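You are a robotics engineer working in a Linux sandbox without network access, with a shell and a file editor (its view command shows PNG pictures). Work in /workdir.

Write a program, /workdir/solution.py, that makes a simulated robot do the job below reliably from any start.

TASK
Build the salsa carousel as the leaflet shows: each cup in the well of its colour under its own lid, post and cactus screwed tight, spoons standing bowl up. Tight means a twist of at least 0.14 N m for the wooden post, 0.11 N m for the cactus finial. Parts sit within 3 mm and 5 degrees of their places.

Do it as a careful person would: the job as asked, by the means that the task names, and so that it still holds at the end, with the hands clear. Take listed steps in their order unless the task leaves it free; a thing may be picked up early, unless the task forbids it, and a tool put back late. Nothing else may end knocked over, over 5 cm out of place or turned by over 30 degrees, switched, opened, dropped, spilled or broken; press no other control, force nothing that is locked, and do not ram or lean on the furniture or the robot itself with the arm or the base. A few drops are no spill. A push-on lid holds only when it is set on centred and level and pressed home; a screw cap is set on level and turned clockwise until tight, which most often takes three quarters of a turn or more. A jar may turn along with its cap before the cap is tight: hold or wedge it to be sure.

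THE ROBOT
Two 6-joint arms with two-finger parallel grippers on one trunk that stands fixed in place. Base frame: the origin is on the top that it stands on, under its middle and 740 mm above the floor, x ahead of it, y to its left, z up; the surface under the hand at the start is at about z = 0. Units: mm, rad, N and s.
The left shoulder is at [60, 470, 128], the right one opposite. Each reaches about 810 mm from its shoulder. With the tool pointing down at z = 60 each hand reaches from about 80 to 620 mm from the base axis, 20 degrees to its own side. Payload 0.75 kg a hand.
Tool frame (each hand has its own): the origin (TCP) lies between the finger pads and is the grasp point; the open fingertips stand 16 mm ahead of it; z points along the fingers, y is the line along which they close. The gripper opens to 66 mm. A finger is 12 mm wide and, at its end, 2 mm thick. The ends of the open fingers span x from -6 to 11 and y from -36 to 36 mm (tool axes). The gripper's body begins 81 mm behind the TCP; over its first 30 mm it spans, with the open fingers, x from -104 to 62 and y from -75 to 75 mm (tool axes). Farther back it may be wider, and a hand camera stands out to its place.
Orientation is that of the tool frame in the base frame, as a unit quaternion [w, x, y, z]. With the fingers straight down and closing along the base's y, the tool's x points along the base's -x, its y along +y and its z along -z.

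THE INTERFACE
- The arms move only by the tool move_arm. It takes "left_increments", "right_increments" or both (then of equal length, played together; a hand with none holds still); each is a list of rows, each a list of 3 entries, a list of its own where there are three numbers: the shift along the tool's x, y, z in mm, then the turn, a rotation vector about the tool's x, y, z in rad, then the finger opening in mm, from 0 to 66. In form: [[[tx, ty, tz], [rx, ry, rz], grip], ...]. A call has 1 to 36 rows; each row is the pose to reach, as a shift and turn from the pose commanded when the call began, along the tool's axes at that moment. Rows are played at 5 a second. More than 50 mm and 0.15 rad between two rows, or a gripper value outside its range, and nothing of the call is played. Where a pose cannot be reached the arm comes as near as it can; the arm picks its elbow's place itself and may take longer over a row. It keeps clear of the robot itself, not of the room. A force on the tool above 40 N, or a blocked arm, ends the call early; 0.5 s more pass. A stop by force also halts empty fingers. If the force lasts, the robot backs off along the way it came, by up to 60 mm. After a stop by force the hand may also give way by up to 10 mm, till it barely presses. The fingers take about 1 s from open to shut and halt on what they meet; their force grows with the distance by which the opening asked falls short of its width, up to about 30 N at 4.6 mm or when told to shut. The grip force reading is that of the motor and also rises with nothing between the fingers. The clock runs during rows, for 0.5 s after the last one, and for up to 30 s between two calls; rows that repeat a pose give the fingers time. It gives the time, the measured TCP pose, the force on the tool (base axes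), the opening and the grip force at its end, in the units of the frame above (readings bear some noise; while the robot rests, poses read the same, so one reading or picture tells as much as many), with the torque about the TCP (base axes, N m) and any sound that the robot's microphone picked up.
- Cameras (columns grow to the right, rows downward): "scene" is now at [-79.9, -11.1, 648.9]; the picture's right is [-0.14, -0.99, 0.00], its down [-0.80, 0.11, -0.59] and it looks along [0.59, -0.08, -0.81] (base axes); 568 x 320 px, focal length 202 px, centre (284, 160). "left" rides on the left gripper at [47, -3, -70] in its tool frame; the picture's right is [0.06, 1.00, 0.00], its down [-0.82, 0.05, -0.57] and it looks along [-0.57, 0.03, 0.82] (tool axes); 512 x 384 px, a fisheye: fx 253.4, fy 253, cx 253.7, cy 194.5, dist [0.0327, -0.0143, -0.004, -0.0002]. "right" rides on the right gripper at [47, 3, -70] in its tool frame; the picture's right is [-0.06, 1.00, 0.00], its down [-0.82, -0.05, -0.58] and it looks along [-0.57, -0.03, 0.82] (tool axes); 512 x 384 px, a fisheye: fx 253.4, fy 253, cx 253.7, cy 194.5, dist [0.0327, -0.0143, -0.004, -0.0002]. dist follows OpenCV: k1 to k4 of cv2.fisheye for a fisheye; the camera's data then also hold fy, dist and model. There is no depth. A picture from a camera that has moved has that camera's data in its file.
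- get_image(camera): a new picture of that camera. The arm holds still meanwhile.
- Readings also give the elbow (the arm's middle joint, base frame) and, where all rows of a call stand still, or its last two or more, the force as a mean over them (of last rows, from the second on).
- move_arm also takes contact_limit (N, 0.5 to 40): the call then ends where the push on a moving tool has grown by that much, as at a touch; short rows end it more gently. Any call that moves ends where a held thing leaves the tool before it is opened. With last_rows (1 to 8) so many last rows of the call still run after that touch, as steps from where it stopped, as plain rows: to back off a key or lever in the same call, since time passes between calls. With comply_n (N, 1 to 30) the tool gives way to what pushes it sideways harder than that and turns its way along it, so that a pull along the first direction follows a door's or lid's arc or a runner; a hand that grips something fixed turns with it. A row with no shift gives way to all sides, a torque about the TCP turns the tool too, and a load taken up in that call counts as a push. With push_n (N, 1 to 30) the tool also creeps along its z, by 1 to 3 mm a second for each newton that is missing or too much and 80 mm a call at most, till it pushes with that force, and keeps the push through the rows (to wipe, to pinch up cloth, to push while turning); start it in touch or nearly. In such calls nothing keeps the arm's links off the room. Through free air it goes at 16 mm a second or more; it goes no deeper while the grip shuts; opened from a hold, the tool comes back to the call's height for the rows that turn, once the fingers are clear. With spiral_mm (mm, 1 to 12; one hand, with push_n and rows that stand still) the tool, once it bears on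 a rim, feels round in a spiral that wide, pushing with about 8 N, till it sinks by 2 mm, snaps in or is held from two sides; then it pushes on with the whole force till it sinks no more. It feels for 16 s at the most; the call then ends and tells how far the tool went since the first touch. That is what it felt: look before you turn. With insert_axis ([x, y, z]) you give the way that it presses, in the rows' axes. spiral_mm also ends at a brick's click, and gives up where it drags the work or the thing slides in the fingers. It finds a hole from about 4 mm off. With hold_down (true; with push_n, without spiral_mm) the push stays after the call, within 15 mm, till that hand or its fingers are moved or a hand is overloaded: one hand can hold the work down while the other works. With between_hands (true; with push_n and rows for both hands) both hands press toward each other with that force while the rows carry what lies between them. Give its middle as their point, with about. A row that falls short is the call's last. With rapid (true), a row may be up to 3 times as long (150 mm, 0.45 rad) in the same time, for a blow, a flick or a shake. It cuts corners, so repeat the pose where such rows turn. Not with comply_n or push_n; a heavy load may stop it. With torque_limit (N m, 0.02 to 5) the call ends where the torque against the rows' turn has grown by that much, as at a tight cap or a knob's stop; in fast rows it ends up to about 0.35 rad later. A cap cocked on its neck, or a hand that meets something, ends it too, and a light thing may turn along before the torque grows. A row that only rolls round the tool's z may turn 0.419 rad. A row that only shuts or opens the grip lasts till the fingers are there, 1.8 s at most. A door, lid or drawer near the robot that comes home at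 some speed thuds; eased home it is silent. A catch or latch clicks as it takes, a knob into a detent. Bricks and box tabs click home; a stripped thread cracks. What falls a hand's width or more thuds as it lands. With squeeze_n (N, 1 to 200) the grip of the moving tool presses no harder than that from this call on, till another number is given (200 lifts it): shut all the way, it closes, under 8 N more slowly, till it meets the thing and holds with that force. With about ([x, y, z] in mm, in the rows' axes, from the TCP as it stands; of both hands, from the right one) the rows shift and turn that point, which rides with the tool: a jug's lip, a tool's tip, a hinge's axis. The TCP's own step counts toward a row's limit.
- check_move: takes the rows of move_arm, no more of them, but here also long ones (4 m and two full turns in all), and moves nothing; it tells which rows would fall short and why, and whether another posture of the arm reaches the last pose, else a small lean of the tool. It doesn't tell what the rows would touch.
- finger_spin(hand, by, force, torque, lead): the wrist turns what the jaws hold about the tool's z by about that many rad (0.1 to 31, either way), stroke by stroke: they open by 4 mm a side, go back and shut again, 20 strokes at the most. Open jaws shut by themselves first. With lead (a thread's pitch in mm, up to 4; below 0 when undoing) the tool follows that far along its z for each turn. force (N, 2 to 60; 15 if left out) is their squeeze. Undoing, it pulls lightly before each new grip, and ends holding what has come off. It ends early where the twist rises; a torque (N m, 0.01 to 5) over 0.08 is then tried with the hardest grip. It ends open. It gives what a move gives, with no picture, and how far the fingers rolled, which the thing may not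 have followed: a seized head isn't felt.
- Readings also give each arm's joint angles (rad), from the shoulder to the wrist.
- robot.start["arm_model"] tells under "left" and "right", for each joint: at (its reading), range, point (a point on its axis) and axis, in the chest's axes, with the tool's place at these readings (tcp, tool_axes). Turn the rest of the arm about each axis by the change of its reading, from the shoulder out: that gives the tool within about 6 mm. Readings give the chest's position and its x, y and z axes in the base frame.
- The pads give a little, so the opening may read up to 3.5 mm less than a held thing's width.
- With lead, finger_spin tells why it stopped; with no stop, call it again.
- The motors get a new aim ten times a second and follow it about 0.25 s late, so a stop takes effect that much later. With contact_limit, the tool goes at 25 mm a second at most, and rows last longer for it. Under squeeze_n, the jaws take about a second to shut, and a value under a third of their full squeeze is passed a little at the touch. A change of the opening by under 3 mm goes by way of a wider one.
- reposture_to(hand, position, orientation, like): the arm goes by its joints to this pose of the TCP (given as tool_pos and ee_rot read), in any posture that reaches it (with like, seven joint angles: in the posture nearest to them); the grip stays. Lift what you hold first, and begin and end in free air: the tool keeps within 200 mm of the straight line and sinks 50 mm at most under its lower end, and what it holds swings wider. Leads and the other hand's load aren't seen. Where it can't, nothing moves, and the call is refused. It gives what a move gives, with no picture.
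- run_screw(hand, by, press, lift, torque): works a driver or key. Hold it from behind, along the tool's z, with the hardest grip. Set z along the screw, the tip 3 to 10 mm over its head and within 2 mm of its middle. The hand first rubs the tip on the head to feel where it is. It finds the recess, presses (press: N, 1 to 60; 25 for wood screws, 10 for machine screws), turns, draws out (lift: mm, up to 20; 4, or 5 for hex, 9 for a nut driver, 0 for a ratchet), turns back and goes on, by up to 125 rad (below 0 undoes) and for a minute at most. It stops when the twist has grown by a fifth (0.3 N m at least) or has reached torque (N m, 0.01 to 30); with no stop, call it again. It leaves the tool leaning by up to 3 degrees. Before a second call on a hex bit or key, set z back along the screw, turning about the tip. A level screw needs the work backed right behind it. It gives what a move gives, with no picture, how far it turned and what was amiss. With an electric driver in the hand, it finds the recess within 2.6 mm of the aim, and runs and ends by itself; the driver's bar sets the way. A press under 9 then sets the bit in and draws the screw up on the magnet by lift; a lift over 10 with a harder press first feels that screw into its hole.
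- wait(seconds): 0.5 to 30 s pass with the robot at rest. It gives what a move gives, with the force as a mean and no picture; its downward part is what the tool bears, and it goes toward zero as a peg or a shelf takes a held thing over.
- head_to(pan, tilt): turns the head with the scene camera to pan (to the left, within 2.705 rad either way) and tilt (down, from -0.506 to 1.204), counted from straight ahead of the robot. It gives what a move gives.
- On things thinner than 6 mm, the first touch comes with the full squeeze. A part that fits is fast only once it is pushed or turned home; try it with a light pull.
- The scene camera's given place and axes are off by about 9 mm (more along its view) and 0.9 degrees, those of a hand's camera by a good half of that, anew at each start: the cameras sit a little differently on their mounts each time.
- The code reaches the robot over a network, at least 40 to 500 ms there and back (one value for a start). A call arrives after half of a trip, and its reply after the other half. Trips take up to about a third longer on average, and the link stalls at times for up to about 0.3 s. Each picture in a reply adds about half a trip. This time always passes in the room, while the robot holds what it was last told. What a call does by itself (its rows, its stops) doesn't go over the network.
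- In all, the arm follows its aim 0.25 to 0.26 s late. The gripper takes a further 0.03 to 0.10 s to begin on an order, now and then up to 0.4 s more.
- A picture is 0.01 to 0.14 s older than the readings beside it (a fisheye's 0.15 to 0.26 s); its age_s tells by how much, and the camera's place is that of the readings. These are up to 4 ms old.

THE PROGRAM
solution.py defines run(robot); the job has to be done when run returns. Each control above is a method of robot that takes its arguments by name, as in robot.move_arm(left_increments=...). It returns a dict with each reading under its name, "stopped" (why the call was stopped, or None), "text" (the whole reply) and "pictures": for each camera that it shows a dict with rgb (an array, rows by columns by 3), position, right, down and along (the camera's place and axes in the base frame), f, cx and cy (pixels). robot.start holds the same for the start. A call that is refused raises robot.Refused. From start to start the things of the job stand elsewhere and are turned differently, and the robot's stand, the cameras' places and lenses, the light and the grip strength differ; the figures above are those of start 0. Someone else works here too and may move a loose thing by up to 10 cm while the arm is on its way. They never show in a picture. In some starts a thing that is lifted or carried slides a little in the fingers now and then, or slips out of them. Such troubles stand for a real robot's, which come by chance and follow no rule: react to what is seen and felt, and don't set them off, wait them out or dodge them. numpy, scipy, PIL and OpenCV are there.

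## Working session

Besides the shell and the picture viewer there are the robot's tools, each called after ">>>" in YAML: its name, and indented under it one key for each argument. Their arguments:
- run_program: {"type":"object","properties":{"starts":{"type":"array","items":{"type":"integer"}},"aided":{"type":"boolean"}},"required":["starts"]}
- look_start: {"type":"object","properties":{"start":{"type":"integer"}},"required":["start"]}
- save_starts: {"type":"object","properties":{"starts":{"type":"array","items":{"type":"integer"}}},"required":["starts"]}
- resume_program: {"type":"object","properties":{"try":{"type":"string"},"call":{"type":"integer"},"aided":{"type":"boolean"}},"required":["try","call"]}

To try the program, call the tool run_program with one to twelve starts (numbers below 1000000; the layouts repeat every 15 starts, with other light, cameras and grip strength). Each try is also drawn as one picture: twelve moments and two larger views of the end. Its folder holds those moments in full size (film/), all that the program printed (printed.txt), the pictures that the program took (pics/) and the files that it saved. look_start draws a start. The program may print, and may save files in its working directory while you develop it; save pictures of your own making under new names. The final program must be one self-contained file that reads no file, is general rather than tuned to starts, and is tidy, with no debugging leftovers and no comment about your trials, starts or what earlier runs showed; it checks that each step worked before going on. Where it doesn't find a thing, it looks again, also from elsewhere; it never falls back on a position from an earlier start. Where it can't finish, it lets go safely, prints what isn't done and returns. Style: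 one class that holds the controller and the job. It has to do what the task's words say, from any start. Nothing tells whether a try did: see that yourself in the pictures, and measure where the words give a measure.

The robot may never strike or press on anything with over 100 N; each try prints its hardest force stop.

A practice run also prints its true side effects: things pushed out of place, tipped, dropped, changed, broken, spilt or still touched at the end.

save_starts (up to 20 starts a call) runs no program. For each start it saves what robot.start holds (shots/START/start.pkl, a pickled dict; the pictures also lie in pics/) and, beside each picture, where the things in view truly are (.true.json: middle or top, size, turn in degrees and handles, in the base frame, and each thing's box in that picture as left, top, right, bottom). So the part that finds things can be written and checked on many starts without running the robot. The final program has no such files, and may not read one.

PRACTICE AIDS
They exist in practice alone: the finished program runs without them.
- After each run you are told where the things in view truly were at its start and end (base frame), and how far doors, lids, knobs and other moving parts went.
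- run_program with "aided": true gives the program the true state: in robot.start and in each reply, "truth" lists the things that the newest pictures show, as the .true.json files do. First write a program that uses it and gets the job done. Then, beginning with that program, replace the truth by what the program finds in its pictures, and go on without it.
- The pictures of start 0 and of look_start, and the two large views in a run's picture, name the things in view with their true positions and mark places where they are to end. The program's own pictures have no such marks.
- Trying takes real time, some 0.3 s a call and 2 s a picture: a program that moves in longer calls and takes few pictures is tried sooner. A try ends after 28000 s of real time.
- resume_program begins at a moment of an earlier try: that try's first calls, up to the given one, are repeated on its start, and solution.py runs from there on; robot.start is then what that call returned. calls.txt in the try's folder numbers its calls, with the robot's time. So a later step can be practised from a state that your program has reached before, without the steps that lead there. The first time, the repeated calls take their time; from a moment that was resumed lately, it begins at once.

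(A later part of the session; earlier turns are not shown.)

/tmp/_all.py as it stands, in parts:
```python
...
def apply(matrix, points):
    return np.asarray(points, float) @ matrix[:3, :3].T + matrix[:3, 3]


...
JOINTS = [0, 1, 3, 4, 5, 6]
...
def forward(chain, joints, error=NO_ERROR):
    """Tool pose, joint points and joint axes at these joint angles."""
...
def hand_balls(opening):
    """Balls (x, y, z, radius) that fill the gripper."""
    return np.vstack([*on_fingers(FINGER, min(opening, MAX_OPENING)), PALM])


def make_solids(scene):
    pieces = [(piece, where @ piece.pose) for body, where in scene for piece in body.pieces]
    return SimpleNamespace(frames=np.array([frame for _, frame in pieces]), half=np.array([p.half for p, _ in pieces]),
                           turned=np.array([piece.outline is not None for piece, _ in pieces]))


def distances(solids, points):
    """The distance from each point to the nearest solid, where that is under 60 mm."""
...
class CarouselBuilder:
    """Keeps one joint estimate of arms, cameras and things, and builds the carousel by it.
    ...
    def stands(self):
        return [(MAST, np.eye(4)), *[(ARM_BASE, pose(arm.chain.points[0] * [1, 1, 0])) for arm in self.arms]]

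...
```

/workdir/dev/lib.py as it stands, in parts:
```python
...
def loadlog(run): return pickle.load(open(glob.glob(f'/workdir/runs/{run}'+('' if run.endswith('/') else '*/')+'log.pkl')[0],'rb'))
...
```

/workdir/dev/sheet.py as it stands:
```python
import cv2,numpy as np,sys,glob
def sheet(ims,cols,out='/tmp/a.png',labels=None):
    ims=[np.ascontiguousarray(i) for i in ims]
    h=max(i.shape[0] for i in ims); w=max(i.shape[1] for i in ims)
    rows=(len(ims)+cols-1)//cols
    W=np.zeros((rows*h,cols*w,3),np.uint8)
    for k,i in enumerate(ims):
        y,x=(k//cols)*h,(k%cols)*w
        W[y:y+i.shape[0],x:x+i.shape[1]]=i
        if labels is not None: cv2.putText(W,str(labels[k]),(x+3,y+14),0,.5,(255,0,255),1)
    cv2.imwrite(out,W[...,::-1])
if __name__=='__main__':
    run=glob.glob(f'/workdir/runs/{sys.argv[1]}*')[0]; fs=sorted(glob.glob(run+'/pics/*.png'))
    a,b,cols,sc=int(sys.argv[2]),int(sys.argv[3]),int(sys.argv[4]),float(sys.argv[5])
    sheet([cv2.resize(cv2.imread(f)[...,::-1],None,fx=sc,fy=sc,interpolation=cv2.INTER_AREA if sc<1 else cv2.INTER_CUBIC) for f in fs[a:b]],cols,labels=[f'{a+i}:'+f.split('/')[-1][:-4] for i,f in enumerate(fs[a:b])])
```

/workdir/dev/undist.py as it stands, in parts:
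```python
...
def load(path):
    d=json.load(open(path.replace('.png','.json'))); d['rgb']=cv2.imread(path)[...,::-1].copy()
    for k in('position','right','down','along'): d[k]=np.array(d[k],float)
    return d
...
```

View /tmp/a.png

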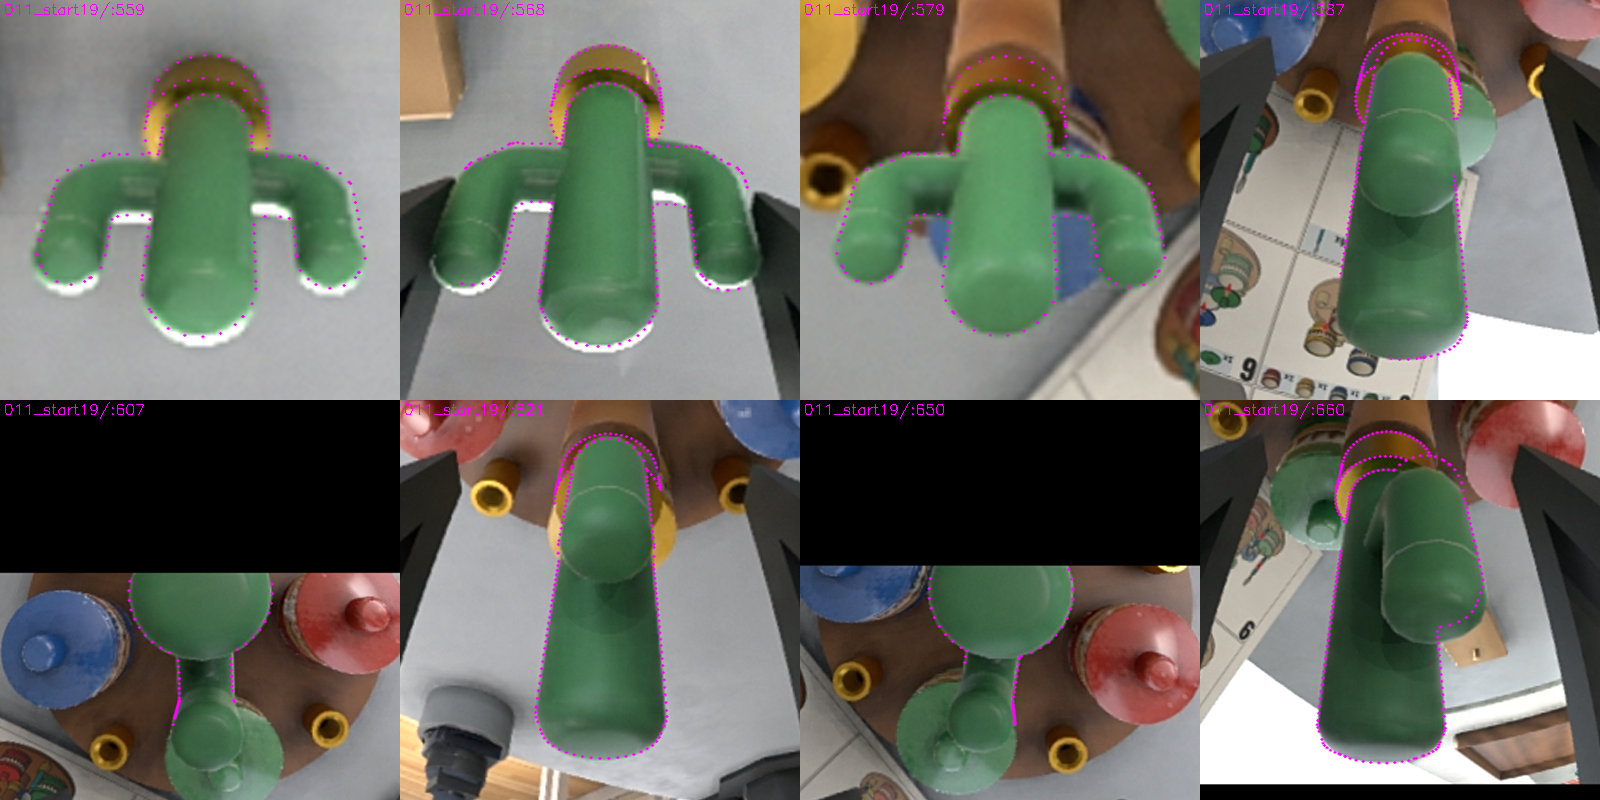

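```bash
cd /workdir/runs; grep -n "TEXT\|SETBACK" 010_start*/dev.txt | cut -c1-330 | head -40; cd ../dev; python3 - <<'E'
from lib import *
ST=pickle.load(open('/workdir/shots/1/start.pkl','rb')); b=CarouselBuilder(SimpleNamespace(start=ST)); A={a.name:a for a in b.arms}
S=make_solids(b.stands()); balls=hand_balls(66)
out=[]
for run in ['010_start1/','010_start17/','010_start19/','010_start20/']:
    L=loadlog(run); last=None
    for e in L:
        if e[1]=='move_arm': last=e
        if e[1] in('move_arm',):
            a='left' if 'left_increments' in e[2] else 'right'; q=np.array(e[3][a+'_joint angles'])[JOINTS]
            tool,p,_=forward(A[a].chain,q); d=distances(S,apply(tool,balls[:,:3]))-balls[:,3]
            bad='robot' in e[3]['text']
            if d.min()<35 or bad: out.append((run,e[0],a,bad,round(d.min()),balls[d.argmin()].round(),tool[:3,3].round(),tool[:3,2],tool[:3,0],np.degrees(q).round()))
for o in out: print(*o)
E
```

```text
010_start1/dev.txt:187:[152] SETBACK the green cup is not where it was reach_for < pick < fit < advance < logged
010_start1/dev.txt:237:[194] SETBACK the blue cup does not sit in its place confirm < fit < advance < logged
010_start1/dev.txt:306:[254] TEXT move_arm stopped in row 20 (right hand): the held thing left the tool; the commanded pose is now the measured one ['stopped in row 20 (right hand): the held thing left the tool; the commanded pose is now the measured one']
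010_start1/dev.txt:307:[254] SETBACK the right arm was stopped: stopped in row 20 (right hand): the held thing left the tool; the commanded pose is now the measured one play < play < travel < insert < fit
010_start1/dev.txt:389:[332] SETBACK the yellow lid cannot be found find_lost < advance < logged
010_start1/dev.txt:471:[408] SETBACK the yellow lid cannot be found find_lost < advance < logged
010_start1/dev.txt:545:[478] SETBACK the yellow lid cannot be found find_lost < advance < logged
010_start1/dev.txt:624:[552] SETBACK the yellow lid cannot be found find_lost < advance < logged
010_start1/dev.txt:687:[611] SETBACK the right arm was stopped: it fell short play < play < travel < hover < search_views
010_start1/dev.txt:756:[678] SETBACK the yellow lid cannot be found find_lost < advance < logged
010_start17/dev.txt:239:[197] SETBACK the blue lid is not where it was reach_for < pick < fit < advance < logged
010_start17/dev.txt:248:[203] SETBACK the blue lid is not where it was reach_for < pick < fit < advance < logged
010_start17/dev.txt:257:[209] SETBACK the blue lid is not where it was reach_for < pick < fit < advance < logged
010_start17/dev.txt:266:[215] SETBACK the blue lid is not where it was reach_for < pick < fit < advance < logged
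010_start17/dev.txt:275:[221] SETBACK the blue lid is not where it was reach_for < pick < fit < advance < logged
010_start17/dev.txt:284:[227] SETBACK the blue lid is not where it was reach_for < pick < fit < advance < logged
010_start17/dev.txt:293:[233] SETBACK the blue lid is not where it was reach_for < pick < fit < advance < logged
010_start19/dev.txt:53:[37] SETBACK the foot is not where it was reach_for < draw_near < advance < logged
010_start19/dev.txt:159:[129] TEXT move_arm None ["right hand out of reach, approached as far as the arm can: row 3 (row 3: the arm would meet the robot's body; short by 7.0 mm and 0.0 rad)"]
010_start19/dev.txt:160:[129] SETBACK the right arm was stopped: it fell short play < play < slide < reach_for < pick
010_start19/dev.txt:166:[134] TEXT move_arm None ["right hand out of reach, approached as far as the arm can: row 3 (row 3: the arm would meet the robot's body; short by 10.0 mm and 0.0 rad)"]
010_start19/dev.txt:167:[134] SETBACK the right arm was stopped: it fell short play < play < slide < reach_for < pick
010_start19/dev.txt:367:[309] SETBACK the blue lid is not where it was reach_for < pick < fit < advance < logged
010_start19/dev.txt:454:[386] SETBACK the green lid is not in the hand as it should be check_hold < pick < fit < advance < logged
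010_start19/dev.txt:455:[387] TEXT move_arm stopped in row 1 (left hand): the held thing left the tool; the commanded pose is now the measured one ['stopped in row 1 (left hand): the held thing left the tool; the commanded pose is now the measured one']
010_start19/dev.txt:456:[387] SETBACK in recover the left arm was stopped: stopped in row 1 (left hand): the held thing left the tool; the commanded pose is now the measured one play < play < recover < recover
010_start20/dev.txt:115:[103] SETBACK the ring cannot be found find_lost < tour < logged
010_start20/dev.txt:171:[161] SETBACK the ring cannot be found find_lost < tour < logged
010_start20/dev.txt:228:[221] SETBACK the ring cannot be found find_lost < tour < logged
010_start20/dev.txt:287:[283] SETBACK the ring cannot be found find_lost < tour < logged
010_start20/dev.txt:352:[349] SETBACK the ring cannot be found find_lost < tour < logged
010_start20/dev.txt:414:[411] SETBACK the ring cannot be found find_lost < tour < logged
010_start20/dev.txt:474:[472] SETBACK the ring cannot be found find_lost < tour < logged
010_start1/ 1 left False 10 [   0.    0. -190.   50.] [332. 119. 227.] [-0.01  0.01 -1.  ] [-1.    0.    0.01] [52. 18. 66.  0. 97. 52.]
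010_start1/ 3 left False 10 [   0.    0. -190.   50.] [332. 119. 227.] [-0.01  0.01 -1.  ] [-1.    0.    0.01] [52. 18. 66.  0. 97. 52.]
010_start1/ 5 left False 10 [   0.    0. -190.   50.] [328. 471. 249.] [-0.01 -0.01 -1.  ] [-1.    0.    0.01] [ -1. -17. 104.   1.  94.  -1.]
010_start1/ 6 right False 10 [   0.    0. -190.   50.] [ 315. -159.  227.] [-0.01 -0.01 -1.  ] [-1.   -0.    0.01] [51.  9. 79.  0. 93. 50.]
010_start1/ 8 right False 10 [   0.    0. -190.   50.] [ 316. -160.  227.] [-0.01 -0.01 -1.  ] [-1.   -0.    0.01] [51.  9. 79. -0. 93. 50.]
010_start1/ 10 right False 10 [   0.    0. -190.   50.] [ 329. -470.  248.] [-0.01  0.01 -1.  ] [-1.   -0.    0.01] [ -1. -17. 104.   1.  93.  -1.]
010_start1/ 14 left False 10 [   0.    0. -190.   50.] [282. 298. 169.] [ 0.01 -0.   -1.  ] [-0.86  0.5  -0.01] [ 38. -14. 116.  -0.  77.   8.]
010_start1/ 16 left False 10 [   0.    0. -190.   50.] [326.  70. 189.] [-0.02 -0.02 -1.  ] [-0.48  0.88 -0.01] [56. 25. 63.  2. 92. -6.]
010_start1/ 18 left False 10 [   0.    0. -190.   50.] [329. 468. 250.] [ 0.   -0.06 -1.  ] [-1.    0.03 -0.  ] [ -2. -17. 104.   3.  93.  -3.]
010_start1/ 19 right False 10 [   0.    0. -190.   50.] [ 435. -164.  168.] [ 0.01  0.   -1.  ] [-0.87 -0.5  -0.01] [39. 25. 66. -1. 88. 10.]
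010_start1/ 21 right False 10 [   0.    0. -190.   50.] [ 259. -452.  168.] [-0.    0.05 -1.  ] [-1.  0.  0.] [  3. -30. 129.   3.  80.   2.]
010_start1/ 23 right False 10 [   0.    0. -190.   50.] [  32. -230.  175.] [-0.01 -0.   -1.  ] [-0.01 -1.    0.  ] [ 96. -21. 122.   1.  80.   6.]
010_start1/ 25 right False 10 [   0.    0. -190.   50.] [ 336. -465.  253.] [ 0.    0.07 -1.  ] [-1.   -0.01 -0.  ] [ -2. -16. 102.   4.  94.  -2.]
010_start1/ 26 left False 10 [   0.    0. -190.   50.] [216. 495. 182.] [ 0.01 -0.04 -1.  ] [-1.    0.02 -0.01] [-12. -39. 132.   2.  87. -13.]
010_start1/ 28 left False 10 [   0.    0. -190.   50.] [497. 443. 191.] [-0.   -0.03 -1.  ] [-1.    0.03  0.  ] [ 3. 16. 76.  2. 88.  1.]
010_start1/ 30 left False 10 [   0.    0. -190.   50.] [343. 497.  79.] [ 0.01 -0.04 -1.  ] [-0.97 -0.24  0.  ] [ -7.  -6. 127.   3.  59.   6.]
010_start1/ 32 left False 10 [   0.    0. -190.   50.] [344. 500.  42.] [ 0.   -0.03 -1.  ] [-0.97 -0.25  0.  ] [ -7.  -1. 130.   2.  51.   6.]
010_start1/ 34 left False 10 [   0.    0. -190.   50.] [343. 501.  17.] [-0.   -0.02 -1.  ] [-0.97 -0.26  0.01] [ -7.   2. 132.   2.  46.   6.]
010_start1/ 36 left False 10 [   0.    0. -190.   50.] [344. 501.  17.] [ 0.   -0.02 -1.  ] [-0.97 -0.25  0.01] [ -7.   2. 132.   2.  46.   6.]
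010_start1/ 37 left False 10 [   0.    0. -190.   50.] [343. 502.  47.] [ 0.   -0.02 -1.  ] [-0.97 -0.26  0.01] [ -7.  -2. 130.   2.  52.   6.]
010_start1/ 39 left False 10 [   0.    0. -190.   50.] [336.  69. 121.] [-0.01 -0.01 -1.  ] [-0.49  0.87 -0.  ] [55. 27. 72.  1. 81. -6.]
010_start1/ 41 left False 10 [   0.    0. -190.   50.] [332.  68. 107.] [-0.03 -0.02 -1.  ] [-0.48  0.88 -0.  ] [55. 28. 74.  2. 79. -7.]
010_start1/ 43 left False 10 [   0.    0. -190.   50.] [333.  68.  98.] [-0.03 -0.01 -1.  ] [-0.48  0.88  0.  ] [55. 28. 74.  2. 78. -7.]
010_start1/ 44 left False 10 [   0.    0. -190.   50.] [333.  68.  88.] [-0.03 -0.02 -1.  ] [-0.49  0.87 -0.  ] [55. 29. 76.  2. 75. -6.]
010_start1/ 45 left False 10 [   0.    0. -190.   50.] [334.  67.  82.] [-0.03 -0.02 -1.  ] [-0.49  0.87 -0.01] [55. 29. 77.  2. 74. -6.]
010_start1/ 46 left False 10 [   0.    0. -190.   50.] [333.  67.  70.] [-0.03 -0.02 -1.  ] [-0.49  0.87 -0.  ] [55. 30. 78.  2. 72. -6.]
010_start1/ 47 left False 10 [   0.    0. -190.   50.] [333.  68.  59.] [-0.03 -0.02 -1.  ] [-0.49  0.87 -0.  ] [55. 30. 79.  2. 71. -6.]
010_start1/ 48 left False 10 [   0.    0. -190.   50.] [333.  67.  49.] [-0.02 -0.02 -1.  ] [-0.49  0.87 -0.01] [55. 31. 80.  2. 69. -6.]
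010_start1/ 49 left False 10 [   0.    0. -190.   50.] [333.  67.  39.] [-0.02 -0.02 -1.  ] [-0.49  0.87 -0.  ] [55. 32. 81.  2. 68. -6.]
010_start1/ 50 left False 10 [   0.    0. -190.   50.] [333.  67.  32.] [-0.02 -0.02 -1.  ] [-0.49  0.87 -0.01] [55. 32. 81.  2. 67. -6.]
010_start1/ 51 left False 10 [   0.    0. -190.   50.] [333.  67.  32.] [-0.02 -0.02 -1.  ] [-0.49  0.87 -0.01] [55. 32. 81.  2. 67. -6.]
010_start1/ 52 left False 10 [   0.    0. -190.   50.] [335.  67.  32.] [-0.02 -0.03 -1.  ] [-0.49  0.87 -0.01] [55. 32. 81.  2. 66. -6.]
010_start1/ 53 left False 10 [   0.    0. -190.   50.] [334.  68.  90.] [-0.02 -0.03 -1.  ] [-0.49  0.87 -0.01] [55. 28. 76.  2. 75. -6.]
010_start1/ 55 left False 10 [   0.    0. -190.   50.] [284. 296.  98.] [-0.01 -0.04 -1.  ] [-0.84  0.54 -0.01] [ 36.  -9. 126.   3.  62.   2.]
010_start1/ 57 left False 10 [   0.    0. -190.   50.] [286. 297.  59.] [-0.02 -0.03 -1.  ] [-0.85  0.53  0.  ] [ 36.  -4. 129.   2.  55.   3.]
010_start1/ 59 left False 10 [   0.    0. -190.   50.] [286. 297.  36.] [-0.01 -0.02 -1.  ] [-0.85  0.52 -0.  ] [ 36.  -1. 131.   2.  50.   3.]
010_start1/ 60 left False 10 [   0.    0. -190.   50.] [286. 296.  34.] [-0.02 -0.02 -1.  ] [-0.85  0.53  0.  ] [ 36.  -1. 131.   2.  50.   3.]
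010_start1/ 62 left False 10 [   0.    0. -190.   50.] [286. 297.  34.] [-0.02 -0.02 -1.  ] [-0.85  0.53  0.  ] [ 36.  -1. 131.   2.  50.   3.]
010_start1/ 63 left False 10 [   0.    0. -190.   50.] [285. 297.  61.] [-0.02 -0.02 -1.  ] [-0.84  0.54  0.01] [ 36.  -4. 129.   2.  56.   3.]
010_start1/ 65 left False 10 [   0.    0. -190.   50.] [331.  69. 133.] [-0.03 -0.02 -1.  ] [-0.48  0.88  0.  ] [55. 26. 71.  2. 83. -7.]
010_start1/ 67 left False 10 [   0.    0. -190.   50.] [331.  69. 123.] [-0.03 -0.02 -1.  ] [-0.48  0.88 -0.01] [55. 27. 72.  2. 81. -7.]
010_start1/ 69 left False 10 [   0.    0. -190.   50.] [332.  69. 117.] [-0.03 -0.02 -1.  ] [-0.48  0.88 -0.01] [55. 27. 73.  2. 80. -7.]
010_start1/ 70 left False 10 [   0.    0. -190.   50.] [331.  69. 108.] [-0.03 -0.02 -1.  ] [-0.47  0.88 -0.01] [55. 27. 75.  2. 78. -7.]
010_start1/ 71 left False 10 [   0.    0. -190.   50.] [331.  69.  97.] [-0.03 -0.02 -1.  ] [-0.47  0.88 -0.  ] [55. 28. 76.  2. 77. -7.]
010_start1/ 72 left False 10 [   0.    0. -190.   50.] [331.  69.  87.] [-0.03 -0.02 -1.  ] [-0.48  0.88 -0.  ] [55. 28. 77.  2. 75. -7.]
010_start1/ 73 left False 10 [   0.    0. -190.   50.] [331.  69.  77.] [-0.03 -0.02 -1.  ] [-0.48  0.88 -0.  ] [55. 29. 78.  2. 74. -7.]
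010_start1/ 74 left False 10 [   0.    0. -190.   50.] [332.  69.  68.] [-0.03 -0.01 -1.  ] [-0.48  0.88  0.  ] [55. 30. 78.  2. 72. -7.]
010_start1/ 75 left False 10 [   0.    0. -190.   50.] [332.  69.  57.] [-0.03 -0.01 -1.  ] [-0.48  0.87  0.  ] [55. 30. 79.  2. 71. -7.]
010_start1/ 76 left False 10 [   0.    0. -190.   50.] [332.  69.  56.] [-0.03 -0.02 -1.  ] [-0.48  0.87 -0.  ] [55. 30. 79.  2. 70. -7.]
010_start1/ 77 left False 10 [   0.    0. -190.   50.] [332.  69.  57.] [-0.03 -0.02 -1.  ] [-0.48  0.87 -0.  ] [55. 30. 79.  2. 70. -7.]
010_start1/ 78 left False 10 [   0.    0. -190.   50.] [332.  69.  57.] [-0.03 -0.02 -1.  ] [-0.48  0.88 -0.  ] [55. 30. 79.  2. 71. -7.]
010_start1/ 79 left False 10 [   0.    0. -190.   50.] [334.  68. 118.] [-0.02 -0.02 -1.  ] [-0.48  0.88 -0.01] [55. 27. 73.  2. 80. -6.]
010_start1/ 81 left False 10 [   0.    0. -190.   50.] [143. 128.  83.] [ 0.04 -0.22 -0.97] [-0.25  0.94 -0.22] [ 76.  -2. 123.   2.  47.  -1.]
010_start1/ 83 left False 10 [   0.    0. -190.   50.] [146. 120.  45.] [ 0.03 -0.21 -0.98] [-0.25  0.95 -0.21] [ 76.   4. 123.   2.  40.  -1.]
010_start1/ 85 left False 10 [   0.    0. -190.   50.] [148. 115.  22.] [ 0.04 -0.21 -0.98] [-0.26  0.94 -0.21] [ 76.   8. 124.   2.  36.  -1.]
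010_start1/ 87 left False 10 [   0.    0. -190.   50.] [147. 115.  21.] [ 0.03 -0.21 -0.98] [-0.26  0.94 -0.21] [ 76.   8. 124.   2.  36.  -1.]
010_start1/ 88 left False 10 [   0.    0. -190.   50.] [147. 115.  51.] [ 0.03 -0.21 -0.98] [-0.25  0.94 -0.21] [ 76.   4. 122.   2.  42.  -1.]
010_start1/ 90 left False 10 [   0.    0. -190.   50.] [329.  72. 122.] [ 0.06 -0.2  -0.98] [-0.48  0.85 -0.21] [54. 18. 87.  4. 64. -8.]
010_start1/ 92 left False 10 [   0.    0. -190.   50.] [331.  73. 109.] [ 0.07 -0.19 -0.98] [-0.48  0.85 -0.2 ] [54. 19. 88.  3. 62. -8.]
010_start1/ 94 left False 10 [   0.    0. -190.   50.] [332.  72. 102.] [ 0.07 -0.19 -0.98] [-0.49  0.85 -0.2 ] [54. 20. 89.  3. 60. -7.]
010_start1/ 95 left False 10 [   0.    0. -190.   50.] [331.  73. 102.] [ 0.08 -0.2  -0.98] [-0.48  0.85 -0.22] [54. 19. 90.  3. 59. -8.]
010_start1/ 96 left False 10 [   0.    0. -190.   50.] [330.  73. 101.] [ 0.07 -0.19 -0.98] [-0.49  0.85 -0.2 ] [54. 19. 89.  4. 60. -8.]
010_start1/ 97 left False 10 [   0.    0. -190.   50.] [331.  72.  92.] [ 0.08 -0.2  -0.98] [-0.49  0.85 -0.21] [55. 20. 90.  3. 58. -7.]
010_start1/ 98 left False 10 [   0.    0. -190.   50.] [331.  72.  84.] [ 0.08 -0.2  -0.98] [-0.49  0.85 -0.21] [55. 20. 91.  3. 57. -7.]
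010_start1/ 99 left False 10 [   0.    0. -190.   50.] [331.  72.  77.] [ 0.08 -0.2  -0.98] [-0.49  0.85 -0.21] [55. 21. 92.  3. 56. -7.]
010_start1/ 100 left False 10 [   0.    0. -190.   50.] [331.  72.  77.] [ 0.08 -0.2  -0.98] [-0.49  0.85 -0.21] [55. 21. 92.  3. 56. -7.]
010_start1/ 101 left False 10 [   0.    0. -190.   50.] [331.  72.  77.] [ 0.08 -0.2  -0.98] [-0.49  0.85 -0.21] [55. 21. 92.  3. 55. -7.]
010_start1/ 102 left False 10 [   0.    0. -190.   50.] [325.  82. 135.] [ 0.08 -0.2  -0.98] [-0.48  0.85 -0.21] [54. 15. 89.  3. 64. -7.]
010_start1/ 104 left False 10 [   0.    0. -190.   50.] [327. 471. 251.] [ 0.01 -0.05 -1.  ] [-1.    0.03 -0.01] [ -2. -18. 104.   3.  93.  -4.]
010_start1/ 105 right False 10 [   0.    0. -190.   50.] [ 275. -299.  112.] [-0.    0.03 -1.  ] [-0.87 -0.5  -0.01] [ 37. -12. 126.   2.  65.   7.]
010_start1/ 107 right False 10 [   0.    0. -190.   50.] [ 274. -301.   74.] [-0.01  0.03 -1.  ] [-0.87 -0.48 -0.  ] [ 37.  -8. 130.   2.  57.   7.]
010_start1/ 109 right False 10 [   0.    0. -190.   50.] [ 275. -302.   50.] [-0.01  0.03 -1.  ] [-0.87 -0.49 -0.  ] [ 37.  -5. 133.   2.  52.   6.]
010_start1/ 111 right False 10 [   0.    0. -190.   50.] [ 275. -302.   49.] [-0.01  0.03 -1.  ] [-0.88 -0.48 -0.01] [ 37.  -5. 133.   2.  52.   7.]
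010_start1/ 112 right False 10 [   0.    0. -190.   50.] [ 275. -301.   80.] [-0.    0.04 -1.  ] [-0.87 -0.49 -0.01] [ 37.  -9. 130.   2.  58.   6.]
010_start1/ 114 right False 10 [   0.    0. -190.   50.] [277.  38. 105.] [-0.03  0.02 -1.  ] [-0.96  0.26  0.04] [66. 44. 45.  2. 90. 81.]
010_start1/ 116 right False 10 [   0.    0. -190.   50.] [275.  38.  97.] [-0.04  0.02 -1.  ] [-0.96  0.26  0.05] [66. 44. 47.  3. 89. 81.]
010_start1/ 118 right False 10 [   0.    0. -190.   50.] [274.  38.  90.] [-0.04  0.04 -1.  ] [-0.96  0.26  0.05] [66. 43. 51.  3. 85. 81.]
010_start1/ 119 right False 10 [   0.    0. -190.   50.] [275.  39.  82.] [-0.04  0.04 -1.  ] [-0.96  0.26  0.05] [66. 43. 51.  3. 84. 81.]
< truncated lines 112-994 >
...[329. 463. 251.] [-0.   -0.04 -1.  ] [-1.   -0.03  0.01] [ -1. -17. 103.   3.  94.   1.]
010_start20/ 262 right False 10 [   0.    0. -190.   50.] [ 411. -139.  202.] [ 0.29  0.16 -0.94] [-0.83 -0.45 -0.33] [46. 12. 82. -6. 68. 19.]
010_start20/ 264 right False 10 [   0.    0. -190.   50.] [ 322. -471.  252.] [-0.01  0.02 -1.  ] [-1.    0.02  0.01] [ -1. -18. 104.   1.  94.   0.]
010_start20/ 265 left False 10 [   0.    0. -190.   50.] [397. 307. 157.] [ 0.   -0.01 -1.  ] [-0.87  0.48 -0.  ] [26.  4. 99.  0. 77. -3.]
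010_start20/ 267 left False 10 [   0.    0. -190.   50.] [329. 465. 249.] [-0.   -0.02 -1.  ] [-1.   -0.03  0.01] [  0. -17. 104.   1.  93.   2.]
010_start20/ 268 right False 10 [   0.    0. -190.   50.] [ 296. -104.  213.] [ 0.   -0.01 -1.  ] [-0.53 -0.85  0.  ] [57. 15. 73. -0. 92. -1.]
010_start20/ 270 right False 10 [   0.    0. -190.   50.] [ 117. -108.  212.] [-0.   -0.02 -1.  ] [-0.03 -1.    0.02] [81.  2. 91.  0. 88. -7.]
010_start20/ 272 right False 10 [   0.    0. -190.   50.] [ 475. -302.  211.] [-0.02  0.01 -1.  ] [-0.88 -0.48  0.01] [21. 18. 68.  1. 94. -7.]
010_start20/ 274 right False 10 [   0.    0. -190.   50.] [ 294. -306.  213.] [-0.01  0.01 -1.  ] [-0.88 -0.47  0.  ] [ 35. -14. 108.   1.  86.   6.]
010_start20/ 276 right False 10 [   0.    0. -190.   50.] [ 117. -308.  212.] [ 0.01 -0.01 -1.  ] [-0.53 -0.85  0.  ] [ 71. -36. 125.  -1.  91.  13.]
010_start20/ 278 right False 10 [   0.    0. -190.   50.] [ 475. -501.  210.] [-0.02  0.03 -1.  ] [-1.    0.02  0.02] [-5. 12. 78.  2. 91. -4.]
010_start20/ 280 right False 10 [   0.    0. -190.   50.] [ 290. -502.  210.] [-0.01  0.02 -1.  ] [-1.    0.02  0.01] [ -9. -24. 117.   1.  87.  -7.]
010_start20/ 282 right False 10 [   0.    0. -190.   50.] [ 112. -502.  210.] [-0.    0.01 -1.  ] [-0.84  0.54  0.01] [-33. -59. 134.   1. 105.  -0.]
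010_start20/ 284 right False 10 [   0.    0. -190.   50.] [ 325. -460.  254.] [-0.01  0.01 -1.  ] [-1.    0.02  0.01] [  2. -17. 103.   1.  95.   3.]
010_start20/ 285 left False 10 [   0.    0. -190.   50.] [398. 308. 213.] [-0.   -0.01 -1.  ] [-0.88  0.48  0.  ] [25.  3. 89.  1. 88. -3.]
010_start20/ 287 left False 10 [   0.    0. -190.   50.] [396. 317. 153.] [-0.   -0.01 -1.  ] [-0.88  0.48 -0.  ] [ 24.   3. 100.   1.  76.  -5.]
010_start20/ 289 left False 10 [   0.    0. -190.   50.] [328. 464. 250.] [-0.   -0.02 -1.  ] [-1.   -0.03  0.01] [  0. -17. 104.   1.  94.   2.]
010_start20/ 294 left False 10 [   0.    0. -190.   50.] [189. 211. 224.] [ 0.01 -0.01 -1.  ] [0.93 0.37 0.01] [ 64. -14. 105.  -0.  87. -95.]
010_start20/ 295 left False 6 [  52.   43. -120.   16.] [-47. 102. 155.] [ 0.02 -0.01 -1.  ] [ 0.02 -1.    0.01] [ 107.    6.   97.   -1.   77. -162.]
010_start20/ 297 left False 10 [   0.    0. -190.   50.] [271. 283. 237.] [-0.   -0.02 -1.  ] [ 0.2   0.98 -0.02] [ 41. -15. 105.   1.  90. -61.]
010_start20/ 298 left False 10 [   0.    0. -190.   50.] [329. 462. 254.] [ 0.01 -0.05 -1.  ] [-1.   -0.02 -0.01] [ -1. -17. 103.   3.  94.   1.]
010_start20/ 305 left False 10 [   0.    0. -190.   50.] [-50. 162. 151.] [ 0.03 -0.   -1.  ] [0.48 0.88 0.01] [111.  -4. 109.  -1.  75.  -8.]
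010_start20/ 307 left False 10 [   0.    0. -190.   50.] [478. 292. 214.] [-0.01 -0.04 -1.  ] [-0.87  0.48 -0.01] [22. 19. 67.  2. 94. -7.]
010_start20/ 309 left False 10 [   0.    0. -190.   50.] [297. 296. 214.] [ 0.   -0.01 -1.  ] [-0.88  0.48 -0.01] [ 36. -13. 106.   1.  86.   7.]
010_start20/ 311 left False 10 [   0.    0. -190.   50.] [480. 492. 205.] [-0.01 -0.03 -1.  ] [-1.   -0.02  0.01] [-4. 12. 78.  2. 90. -3.]
010_start20/ 313 left False 10 [   0.    0. -190.   50.] [297. 495. 213.] [ 0.01 -0.01 -1.  ] [-1.   -0.02 -0.01] [ -7. -23. 116.   1.  87.  -6.]
010_start20/ 315 left False 10 [   0.    0. -190.   50.] [398. 316. 156.] [-0. -0. -1.] [-0.88  0.47  0.  ] [24.  4. 99.  0. 77. -4.]
010_start20/ 317 left False 10 [   0.    0. -190.   50.] [413. 129. 199.] [ 0.29 -0.18 -0.94] [-0.83  0.45 -0.34] [46. 13. 81. -5. 67. 19.]
010_start20/ 319 left False 10 [   0.    0. -190.   50.] [296.  97. 210.] [-0.   -0.01 -1.  ] [-0.52  0.85 -0.  ] [57. 16. 72.  0. 92. -1.]
010_start20/ 321 left False 10 [   0.    0. -190.   50.] [115. 298. 213.] [-0.   -0.02 -1.  ] [-0.52  0.85 -0.02] [ 72. -35. 124.   1.  90.  13.]
010_start20/ 323 left False 10 [   0.    0. -190.   50.] [123. 493. 209.] [ 0.01 -0.04 -1.  ] [-0.86 -0.51  0.01] [-28. -58. 134.   3. 104.   4.]
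010_start20/ 325 left False 10 [   0.    0. -190.   50.] [ 98.  95. 213.] [ 0.02 -0.   -1.  ] [-0.02  1.   -0.  ] [85.  3. 89. -1. 88. -4.]
010_start20/ 327 left False 10 [   0.    0. -190.   50.] [327. 463. 251.] [-0.   -0.04 -1.  ] [-1.   -0.02  0.  ] [ -1. -17. 104.   3.  94.   1.]
010_start20/ 328 right False 10 [   0.    0. -190.   50.] [ 410. -138.  201.] [ 0.29  0.17 -0.94] [-0.83 -0.45 -0.34] [46. 12. 83. -6. 67. 19.]
010_start20/ 330 right False 10 [   0.    0. -190.   50.] [ 323. -473.  251.] [-0.01  0.02 -1.  ] [-1.    0.02  0.01] [ -1. -18. 104.   1.  94.  -0.]
010_start20/ 331 left False 10 [   0.    0. -190.   50.] [399. 307. 155.] [ 0.   -0.01 -1.  ] [-0.88  0.48 -0.  ] [25.  5. 98.  1. 77. -4.]
010_start20/ 333 left False 10 [   0.    0. -190.   50.] [328. 464. 250.] [ 0.   -0.02 -1.  ] [-1.   -0.03 -0.  ] [  0. -17. 104.   1.  93.   2.]
010_start20/ 334 right False 10 [   0.    0. -190.   50.] [ 294. -104.  215.] [-0.   -0.01 -1.  ] [-0.53 -0.85  0.01] [58. 15. 72. -0. 93. -1.]
010_start20/ 336 right False 10 [   0.    0. -190.   50.] [ 117. -105.  211.] [ 0.   -0.02 -1.  ] [-0.03 -1.    0.02] [81.  3. 90. -0. 88. -7.]
010_start20/ 338 right False 10 [   0.    0. -190.   50.] [ 475. -303.  213.] [-0.02  0.02 -1.  ] [-0.88 -0.48  0.01] [21. 18. 68.  1. 94. -7.]
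010_start20/ 340 right False 10 [   0.    0. -190.   50.] [ 293. -307.  212.] [-0.01  0.01 -1.  ] [-0.88 -0.47  0.  ] [ 34. -14. 108.   1.  86.   6.]
010_start20/ 342 right False 10 [   0.    0. -190.   50.] [ 117. -307.  212.] [ 0.01  0.   -1.  ] [-0.52 -0.85 -0.  ] [ 71. -36. 125.  -0.  91.  12.]
010_start20/ 344 right False 10 [   0.    0. -190.   50.] [ 476. -499.  207.] [-0.02  0.03 -1.  ] [-1.    0.03  0.03] [-5. 12. 78.  2. 91. -3.]
010_start20/ 346 right False 10 [   0.    0. -190.   50.] [ 290. -502.  212.] [-0.01  0.01 -1.  ] [-1.    0.03  0.01] [ -9. -24. 116.   1.  88.  -7.]
010_start20/ 348 right False 10 [   0.    0. -190.   50.] [ 115. -501.  209.] [ 0.    0.01 -1.  ] [-0.85  0.52  0.  ] [-31. -59. 134.   1. 105.   1.]
010_start20/ 350 right False 10 [   0.    0. -190.   50.] [ 322. -467.  254.] [-0.01  0.01 -1.  ] [-1.    0.03  0.01] [  0. -18. 104.   1.  95.   2.]
010_start20/ 351 left False 10 [   0.    0. -190.   50.] [398. 309. 213.] [-0.   -0.01 -1.  ] [-0.88  0.48 -0.  ] [25.  3. 89.  1. 88. -3.]
010_start20/ 353 left False 10 [   0.    0. -190.   50.] [395. 317. 154.] [-0.01 -0.01 -1.  ] [-0.88  0.48  0.  ] [ 24.   3. 100.   1.  77.  -5.]
010_start20/ 355 left False 10 [   0.    0. -190.   50.] [328. 464. 252.] [ 0.   -0.02 -1.  ] [-1.   -0.03 -0.  ] [  0. -17. 104.   1.  93.   2.]
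010_start20/ 360 left False 10 [   0.    0. -190.   50.] [-46. 156. 151.] [ 0.03 -0.   -1.  ] [0.48 0.88 0.01] [110.  -3. 108.  -2.  75.  -9.]
010_start20/ 362 left False 10 [   0.    0. -190.   50.] [327. 463. 254.] [ 0.01 -0.05 -1.  ] [-1.   -0.02 -0.01] [ -1. -17. 103.   3.  94.   0.]
010_start20/ 369 left False 10 [   0.    0. -190.   50.] [476. 290. 208.] [-0.   -0.01 -1.  ] [-0.88  0.48 -0.  ] [23. 19. 68.  1. 93. -5.]
010_start20/ 371 left False 10 [   0.    0. -190.   50.] [296. 295. 217.] [ 0.01 -0.01 -1.  ] [-0.88  0.48 -0.01] [ 36. -13. 106.   0.  86.   7.]
010_start20/ 373 left False 10 [   0.    0. -190.   50.] [481. 491. 204.] [-0.02 -0.03 -1.  ] [-1.   -0.02  0.02] [-4. 13. 78.  2. 90. -2.]
010_start20/ 375 left False 10 [   0.    0. -190.   50.] [298. 496. 214.] [ 0.01 -0.01 -1.  ] [-1.   -0.02 -0.01] [ -7. -23. 116.   1.  87.  -6.]
010_start20/ 377 left False 10 [   0.    0. -190.   50.] [409. 127. 200.] [ 0.3  -0.18 -0.94] [-0.83  0.45 -0.35] [47. 12. 81. -6. 67. 19.]
010_start20/ 379 left False 10 [   0.    0. -190.   50.] [297.  96. 212.] [-0. -0. -1.] [-0.52  0.85 -0.  ] [58. 16. 71.  0. 92. -1.]
010_start20/ 381 left False 10 [   0.    0. -190.   50.] [116. 298. 213.] [-0.   -0.02 -1.  ] [-0.52  0.85 -0.02] [ 71. -35. 124.   1.  90.  13.]
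010_start20/ 383 left False 10 [   0.    0. -190.   50.] [121. 493. 209.] [ 0.01 -0.04 -1.  ] [-0.86 -0.51  0.01] [-28. -58. 134.   3. 105.   4.]
010_start20/ 385 left False 10 [   0.    0. -190.   50.] [ 95.  95. 212.] [ 0.02 -0.   -1.  ] [-0.03  1.   -0.  ] [85.  3. 89. -1. 87. -3.]
010_start20/ 387 left False 10 [   0.    0. -190.   50.] [328. 464. 251.] [ 0.   -0.04 -1.  ] [-1.   -0.02 -0.  ] [ -1. -17. 104.   3.  93.   0.]
010_start20/ 388 right False 10 [   0.    0. -190.   50.] [ 412. -138.  200.] [ 0.3   0.16 -0.94] [-0.83 -0.45 -0.34] [46. 12. 82. -6. 67. 19.]
010_start20/ 390 right False 10 [   0.    0. -190.   50.] [ 322. -472.  252.] [-0.01  0.02 -1.  ] [-1.    0.02  0.01] [ -1. -18. 104.   1.  94.  -0.]
010_start20/ 391 left False 10 [   0.    0. -190.   50.] [398. 306. 155.] [-0.01 -0.01 -1.  ] [-0.88  0.48  0.  ] [26.  5. 98.  1. 77. -3.]
010_start20/ 393 left False 10 [   0.    0. -190.   50.] [328. 465. 251.] [ 0.   -0.02 -1.  ] [-1.   -0.03  0.  ] [  0. -17. 104.   1.  94.   2.]
010_start20/ 394 right False 10 [   0.    0. -190.   50.] [ 295. -104.  213.] [ 0.   -0.01 -1.  ] [-0.52 -0.85  0.01] [58. 15. 73. -0. 92. -1.]
010_start20/ 396 right False 10 [   0.    0. -190.   50.] [ 117. -107.  212.] [-0.   -0.02 -1.  ] [-0.03 -1.    0.02] [81.  2. 91.  0. 88. -7.]
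010_start20/ 398 right False 10 [   0.    0. -190.   50.] [ 477. -303.  212.] [-0.03  0.02 -1.  ] [-0.88 -0.47  0.01] [21. 19. 68.  2. 94. -7.]
010_start20/ 400 right False 10 [   0.    0. -190.   50.] [ 292. -307.  213.] [-0.  0. -1.] [-0.88 -0.48  0.  ] [ 35. -14. 108.   0.  86.   6.]
010_start20/ 402 right False 10 [   0.    0. -190.   50.] [ 116. -306.  210.] [-0. -0. -1.] [-0.53 -0.85  0.  ] [ 71. -36. 125.   0.  91.  13.]
010_start20/ 404 right False 10 [   0.    0. -190.   50.] [ 473. -502.  209.] [-0.03  0.03 -1.  ] [-1.    0.02  0.03] [-5. 12. 78.  1. 92. -4.]
010_start20/ 406 right False 10 [   0.    0. -190.   50.] [ 292. -501.  214.] [-0.    0.02 -1.  ] [-1.    0.03  0.  ] [ -8. -23. 116.   1.  88.  -7.]
010_start20/ 408 right False 10 [   0.    0. -190.   50.] [ 113. -501.  210.] [ 0.    0.01 -1.  ] [-0.85  0.53  0.  ] [-31. -59. 134.   1. 105.   1.]
010_start20/ 410 right False 10 [   0.    0. -190.   50.] [ 316. -584.  153.] [-0.02  0.02 -1.  ] [-0.86  0.52  0.02] [-25. -12. 118.   1.  76.   6.]
010_start20/ 412 right False 10 [   0.    0. -190.   50.] [ 310. -591.  212.] [ 0.    0.02 -1.  ] [-0.85  0.53  0.01] [-27. -15. 109.   1.  86.   5.]
010_start20/ 414 right False 10 [   0.    0. -190.   50.] [ 322. -473.  254.] [-0.    0.01 -1.  ] [-1.    0.03  0.  ] [ -1. -18. 104.   0.  94.   1.]
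010_start20/ 417 left False 9 [-94.  65. -91.  16.] [-56. 158. 153.] [ 0.03 -0.01 -1.  ] [0.48 0.88 0.01] [111.  -3. 108.  -2.  75.  -7.]
010_start20/ 419 left False 10 [   0.    0. -190.   50.] [328. 462. 254.] [ 0.01 -0.05 -1.  ] [-1.   -0.01 -0.01] [ -1. -17. 103.   3.  94.   0.]
010_start20/ 428 right False 10 [   0.    0. -190.   50.] [ 295. -500.  209.] [-0.01  0.02 -1.  ] [-1.    0.02  0.01] [ -8. -22. 116.   1.  87.  -7.]
010_start20/ 430 right False 10 [   0.    0. -190.   50.] [ 475. -502.  210.] [-0.01  0.01 -1.  ] [-1.    0.03  0.02] [-5. 12. 78.  1. 91. -3.]
010_start20/ 432 right False 10 [   0.    0. -190.   50.] [ 112. -498.  209.] [ 0.01  0.01 -1.  ] [-0.85  0.53 -0.  ] [-32. -60. 135.   1. 105.   0.]
010_start20/ 434 right False 10 [   0.    0. -190.   50.] [ 294. -300.  213.] [-0. -0. -1.] [-0.88 -0.48  0.  ] [ 36. -13. 107.  -0.  86.   8.]
010_start20/ 436 right False 10 [   0.    0. -190.   50.] [ 474. -304.  212.] [-0.02  0.   -1.  ] [-0.88 -0.47  0.01] [22. 18. 69.  1. 94. -7.]
010_start20/ 438 right False 10 [   0.    0. -190.   50.] [ 116. -307.  212.] [ 0.  0. -1.] [-0.52 -0.86 -0.  ] [ 71. -36. 125.  -0.  91.  12.]
010_start20/ 440 right False 10 [   0.    0. -190.   50.] [ 297. -106.  214.] [-0.01 -0.   -1.  ] [-0.53 -0.85  0.01] [57. 15. 72.  1. 93. -2.]
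010_start20/ 442 right False 10 [   0.    0. -190.   50.] [ 321. -470.  251.] [-0.01  0.03 -1.  ] [-1.    0.02  0.01] [ -1. -18. 104.   2.  94.  -0.]
010_start20/ 443 left False 10 [   0.    0. -190.   50.] [394. 307. 154.] [ 0.   -0.01 -1.  ] [-0.88  0.48 -0.01] [ 26.   4. 100.   0.  76.  -3.]
010_start20/ 445 left False 10 [   0.    0. -190.   50.] [328. 465. 251.] [-0.   -0.02 -1.  ] [-1.   -0.03  0.  ] [  0. -17. 103.   1.  94.   2.]
010_start20/ 446 right False 10 [   0.    0. -190.   50.] [ 414. -140.  202.] [ 0.3   0.17 -0.94] [-0.83 -0.44 -0.34] [45. 12. 82. -6. 67. 18.]
010_start20/ 448 right False 10 [   0.    0. -190.   50.] [ 322. -472.  252.] [-0.01  0.02 -1.  ] [-1.    0.02  0.01] [ -1. -18. 104.   1.  94.  -0.]
010_start20/ 449 left False 10 [   0.    0. -190.   50.] [396. 305. 155.] [-0.01 -0.01 -1.  ] [-0.88  0.48  0.  ] [26.  4. 99.  1. 77. -3.]
010_start20/ 451 left False 10 [   0.    0. -190.   50.] [328. 465. 249.] [-0.   -0.02 -1.  ] [-1.   -0.03  0.  ] [  0. -17. 104.   1.  93.   2.]
010_start20/ 452 right False 10 [   0.    0. -190.   50.] [ 118. -106.  212.] [ 0.01 -0.02 -1.  ] [-0.03 -1.    0.02] [81.  2. 90. -1. 88. -7.]
010_start20/ 454 right False 10 [   0.    0. -190.   50.] [ 323. -469.  252.] [-0.01  0.04 -1.  ] [-1.    0.02  0.01] [ -1. -18. 104.   2.  94.   0.]
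010_start20/ 455 left False 10 [   0.    0. -190.   50.] [292.  94. 215.] [ 0.01 -0.   -1.  ] [-0.52  0.85 -0.01] [58. 16. 71. -1. 92. -0.]
010_start20/ 457 left False 10 [   0.    0. -190.   50.] [413. 131. 196.] [ 0.28 -0.18 -0.94] [-0.83  0.44 -0.33] [45. 13. 81. -5. 67. 18.]
010_start20/ 459 left False 10 [   0.    0. -190.   50.] [117.  99. 211.] [ 0. -0. -1.] [-0.03  1.   -0.  ] [81.  3. 90.  0. 87. -7.]
010_start20/ 461 left False 10 [   0.    0. -190.   50.] [298. 294. 213.] [-0.01 -0.03 -1.  ] [-0.88  0.48 -0.  ] [ 35. -12. 106.   2.  86.   6.]
010_start20/ 463 left False 10 [   0.    0. -190.   50.] [476. 292. 208.] [-0.02 -0.01 -1.  ] [-0.88  0.48  0.01] [23. 19. 68.  1. 94. -6.]
010_start20/ 465 left False 10 [   0.    0. -190.   50.] [118. 300. 213.] [ 0.02 -0.02 -1.  ] [-0.52  0.85 -0.02] [ 72. -35. 124.  -1.  90.  13.]
010_start20/ 467 left False 10 [   0.    0. -190.   50.] [300. 493. 209.] [-0.01 -0.05 -1.  ] [-1.   -0.02  0.01] [ -8. -22. 116.   3.  87.  -6.]
010_start20/ 469 left False 10 [   0.    0. -190.   50.] [479. 490. 208.] [-0.01 -0.01 -1.  ] [-1.   -0.03  0.01] [-3. 12. 78.  1. 90. -2.]
010_start20/ 471 left False 10 [   0.    0. -190.   50.] [120. 497. 211.] [ 0.03 -0.   -1.  ] [-0.85 -0.52 -0.02] [-27. -59. 134.   1. 104.   5.]
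```

```bash
cd /workdir/dev; python3 - <<'E' | head -30
from lib import *
ST=pickle.load(open('/workdir/shots/1/start.pkl','rb')); b=CarouselBuilder(SimpleNamespace(start=ST)); A={a.name:a for a in b.arms}
S=make_solids(b.stands()); balls=hand_balls(66)[:-1]
out=[]
for run in ['010_start1/','010_start17/','010_start19/']:
    for e in loadlog(run):
        if e[1]=='move_arm':
            a='left' if 'left_increments' in e[2] else 'right'; q=np.array(e[3][a+'_joint angles'])[JOINTS]
            tool,p,_=forward(A[a].chain,q); d=distances(S,apply(tool,balls[:,:3]))-balls[:,3]
            bad='robot' in e[3]['text']
            if (d.min()<25 and run=='010_start19/') or bad or e[0]==611: print(run,e[0],a,bad,round(d.min()),balls[d.argmin()].round(),tool[:3,3].round(),tool[:3,2],tool[:3,0],np.degrees(q).round())
print(np.degrees(A['left'].chain.limits).round().tolist())
E
sed -n '684,687p' ../runs/010_start1/dev.txt | cut -c1-200; sed -n '232,238p' ../runs/010_start1/dev.txt | cut -c1-260
```

```text
010_start1/ 611 right False 23 [  9. -33.  16.   0.] [ 125. -497.  209.] [ 0.04  0.05 -1.  ] [-0.87  0.49 -0.01] [-33. -58. 134.   4. 103.  -3.]
010_start19/ 129 right True 19 [-31.  65. -91.  16.] [ 206. -442.   93.] [-0.08  0.17 -0.98] [ 0.32 -0.93 -0.18] [  -2.  -32.  147.   10.   71. -114.]
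010_start19/ 130 right False 19 [-31.  65. -91.  16.] [ 205. -442.   92.] [-0.08  0.17 -0.98] [ 0.32 -0.93 -0.18] [  -2.  -32.  147.   10.   71. -114.]
010_start19/ 134 right True 21 [-31.  65. -91.  16.] [ 205. -442.   94.] [-0.09  0.17 -0.98] [ 0.3  -0.93 -0.19] [  -2.  -32.  147.   10.   72. -114.]
010_start19/ 135 right False 21 [-31.  65. -91.  16.] [ 205. -442.   94.] [-0.09  0.17 -0.98] [ 0.3  -0.93 -0.19] [  -2.  -32.  147.   10.   72. -114.]
[[-175.0, 175.0], [-104.0, 70.0], [2.0, 178.0], [-175.0, 175.0], [-105.0, 126.0], [-175.0, 175.0]]
[609]   play r 13 at [ 385.9 -230.4  168.7] miss [-1.8  6.4  2.6 -0.8 -0.7  0.2] w 65.9 F [-5.9 -4.4 -2.6] Tz -0.01 
[610] look right ['yellow lid'] False rack:0.91/0.2/0.1 first spoon:1.00/0.3/0.1 second spoon:1.00/0.3/0.3 third spoon:1.00/0.4/0.5 green lid:0.85/0.5/0.1 FAIL:yellow lid  yellow lid err [-4.4  3.2  2
[610] search right yellow lid False [ 381.5 -243.4   26.9] -0.8
[611] SETBACK the right arm was stopped: it fell short play < play < travel < hover < search_views
[191]   play r 1 at [385.7  94.7  84.6] miss [ 0.2  0.9  6.   0.3 -0.2  0.1] w 54.7 F [ -8.4 -11.9  -4.8] Tz -0.06 
[192]   play r 0 at [386.2  95.3  83.8] miss [ 0.5  0.6 -0.9  0.2 -0.1 -0.2] w 66.0 F [ 0.7  1.9 -2.4] Tz -0.07 
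[193]   play r 9 at [377.1  70.3 138.5] miss [-1.6 -0.6  0.3 -0.1  0.2 -0.1] w 66.0 F [ 7.9 13.7 -0.2] Tz -0.04 
[194] look right ['blue cup'] True turntable:0.71/0.9/0.3 foot:0.85/0.5/0.2 fourth spoon:1.00/0.2/0.3 blue cup:0.96/6.9/0.3!20 yellow cup:0.88/0.3/0.5 green cup:0.75/0.9/1.0 red cup:0.53/0.5/0.4 blue lid:0.80/0.2/0.1 collar:0.85/0.1/0.1 FAIL:  blue cup err [-2
[194] SITS blue cup False [0.2 0.1 4.8] 0.5
[194] SETBACK the blue cup does not sit in its place confirm < fit < advance < logged
[194] PLAN blue cup ('left', np.float64(2.8), 0) cpu 1.3
```

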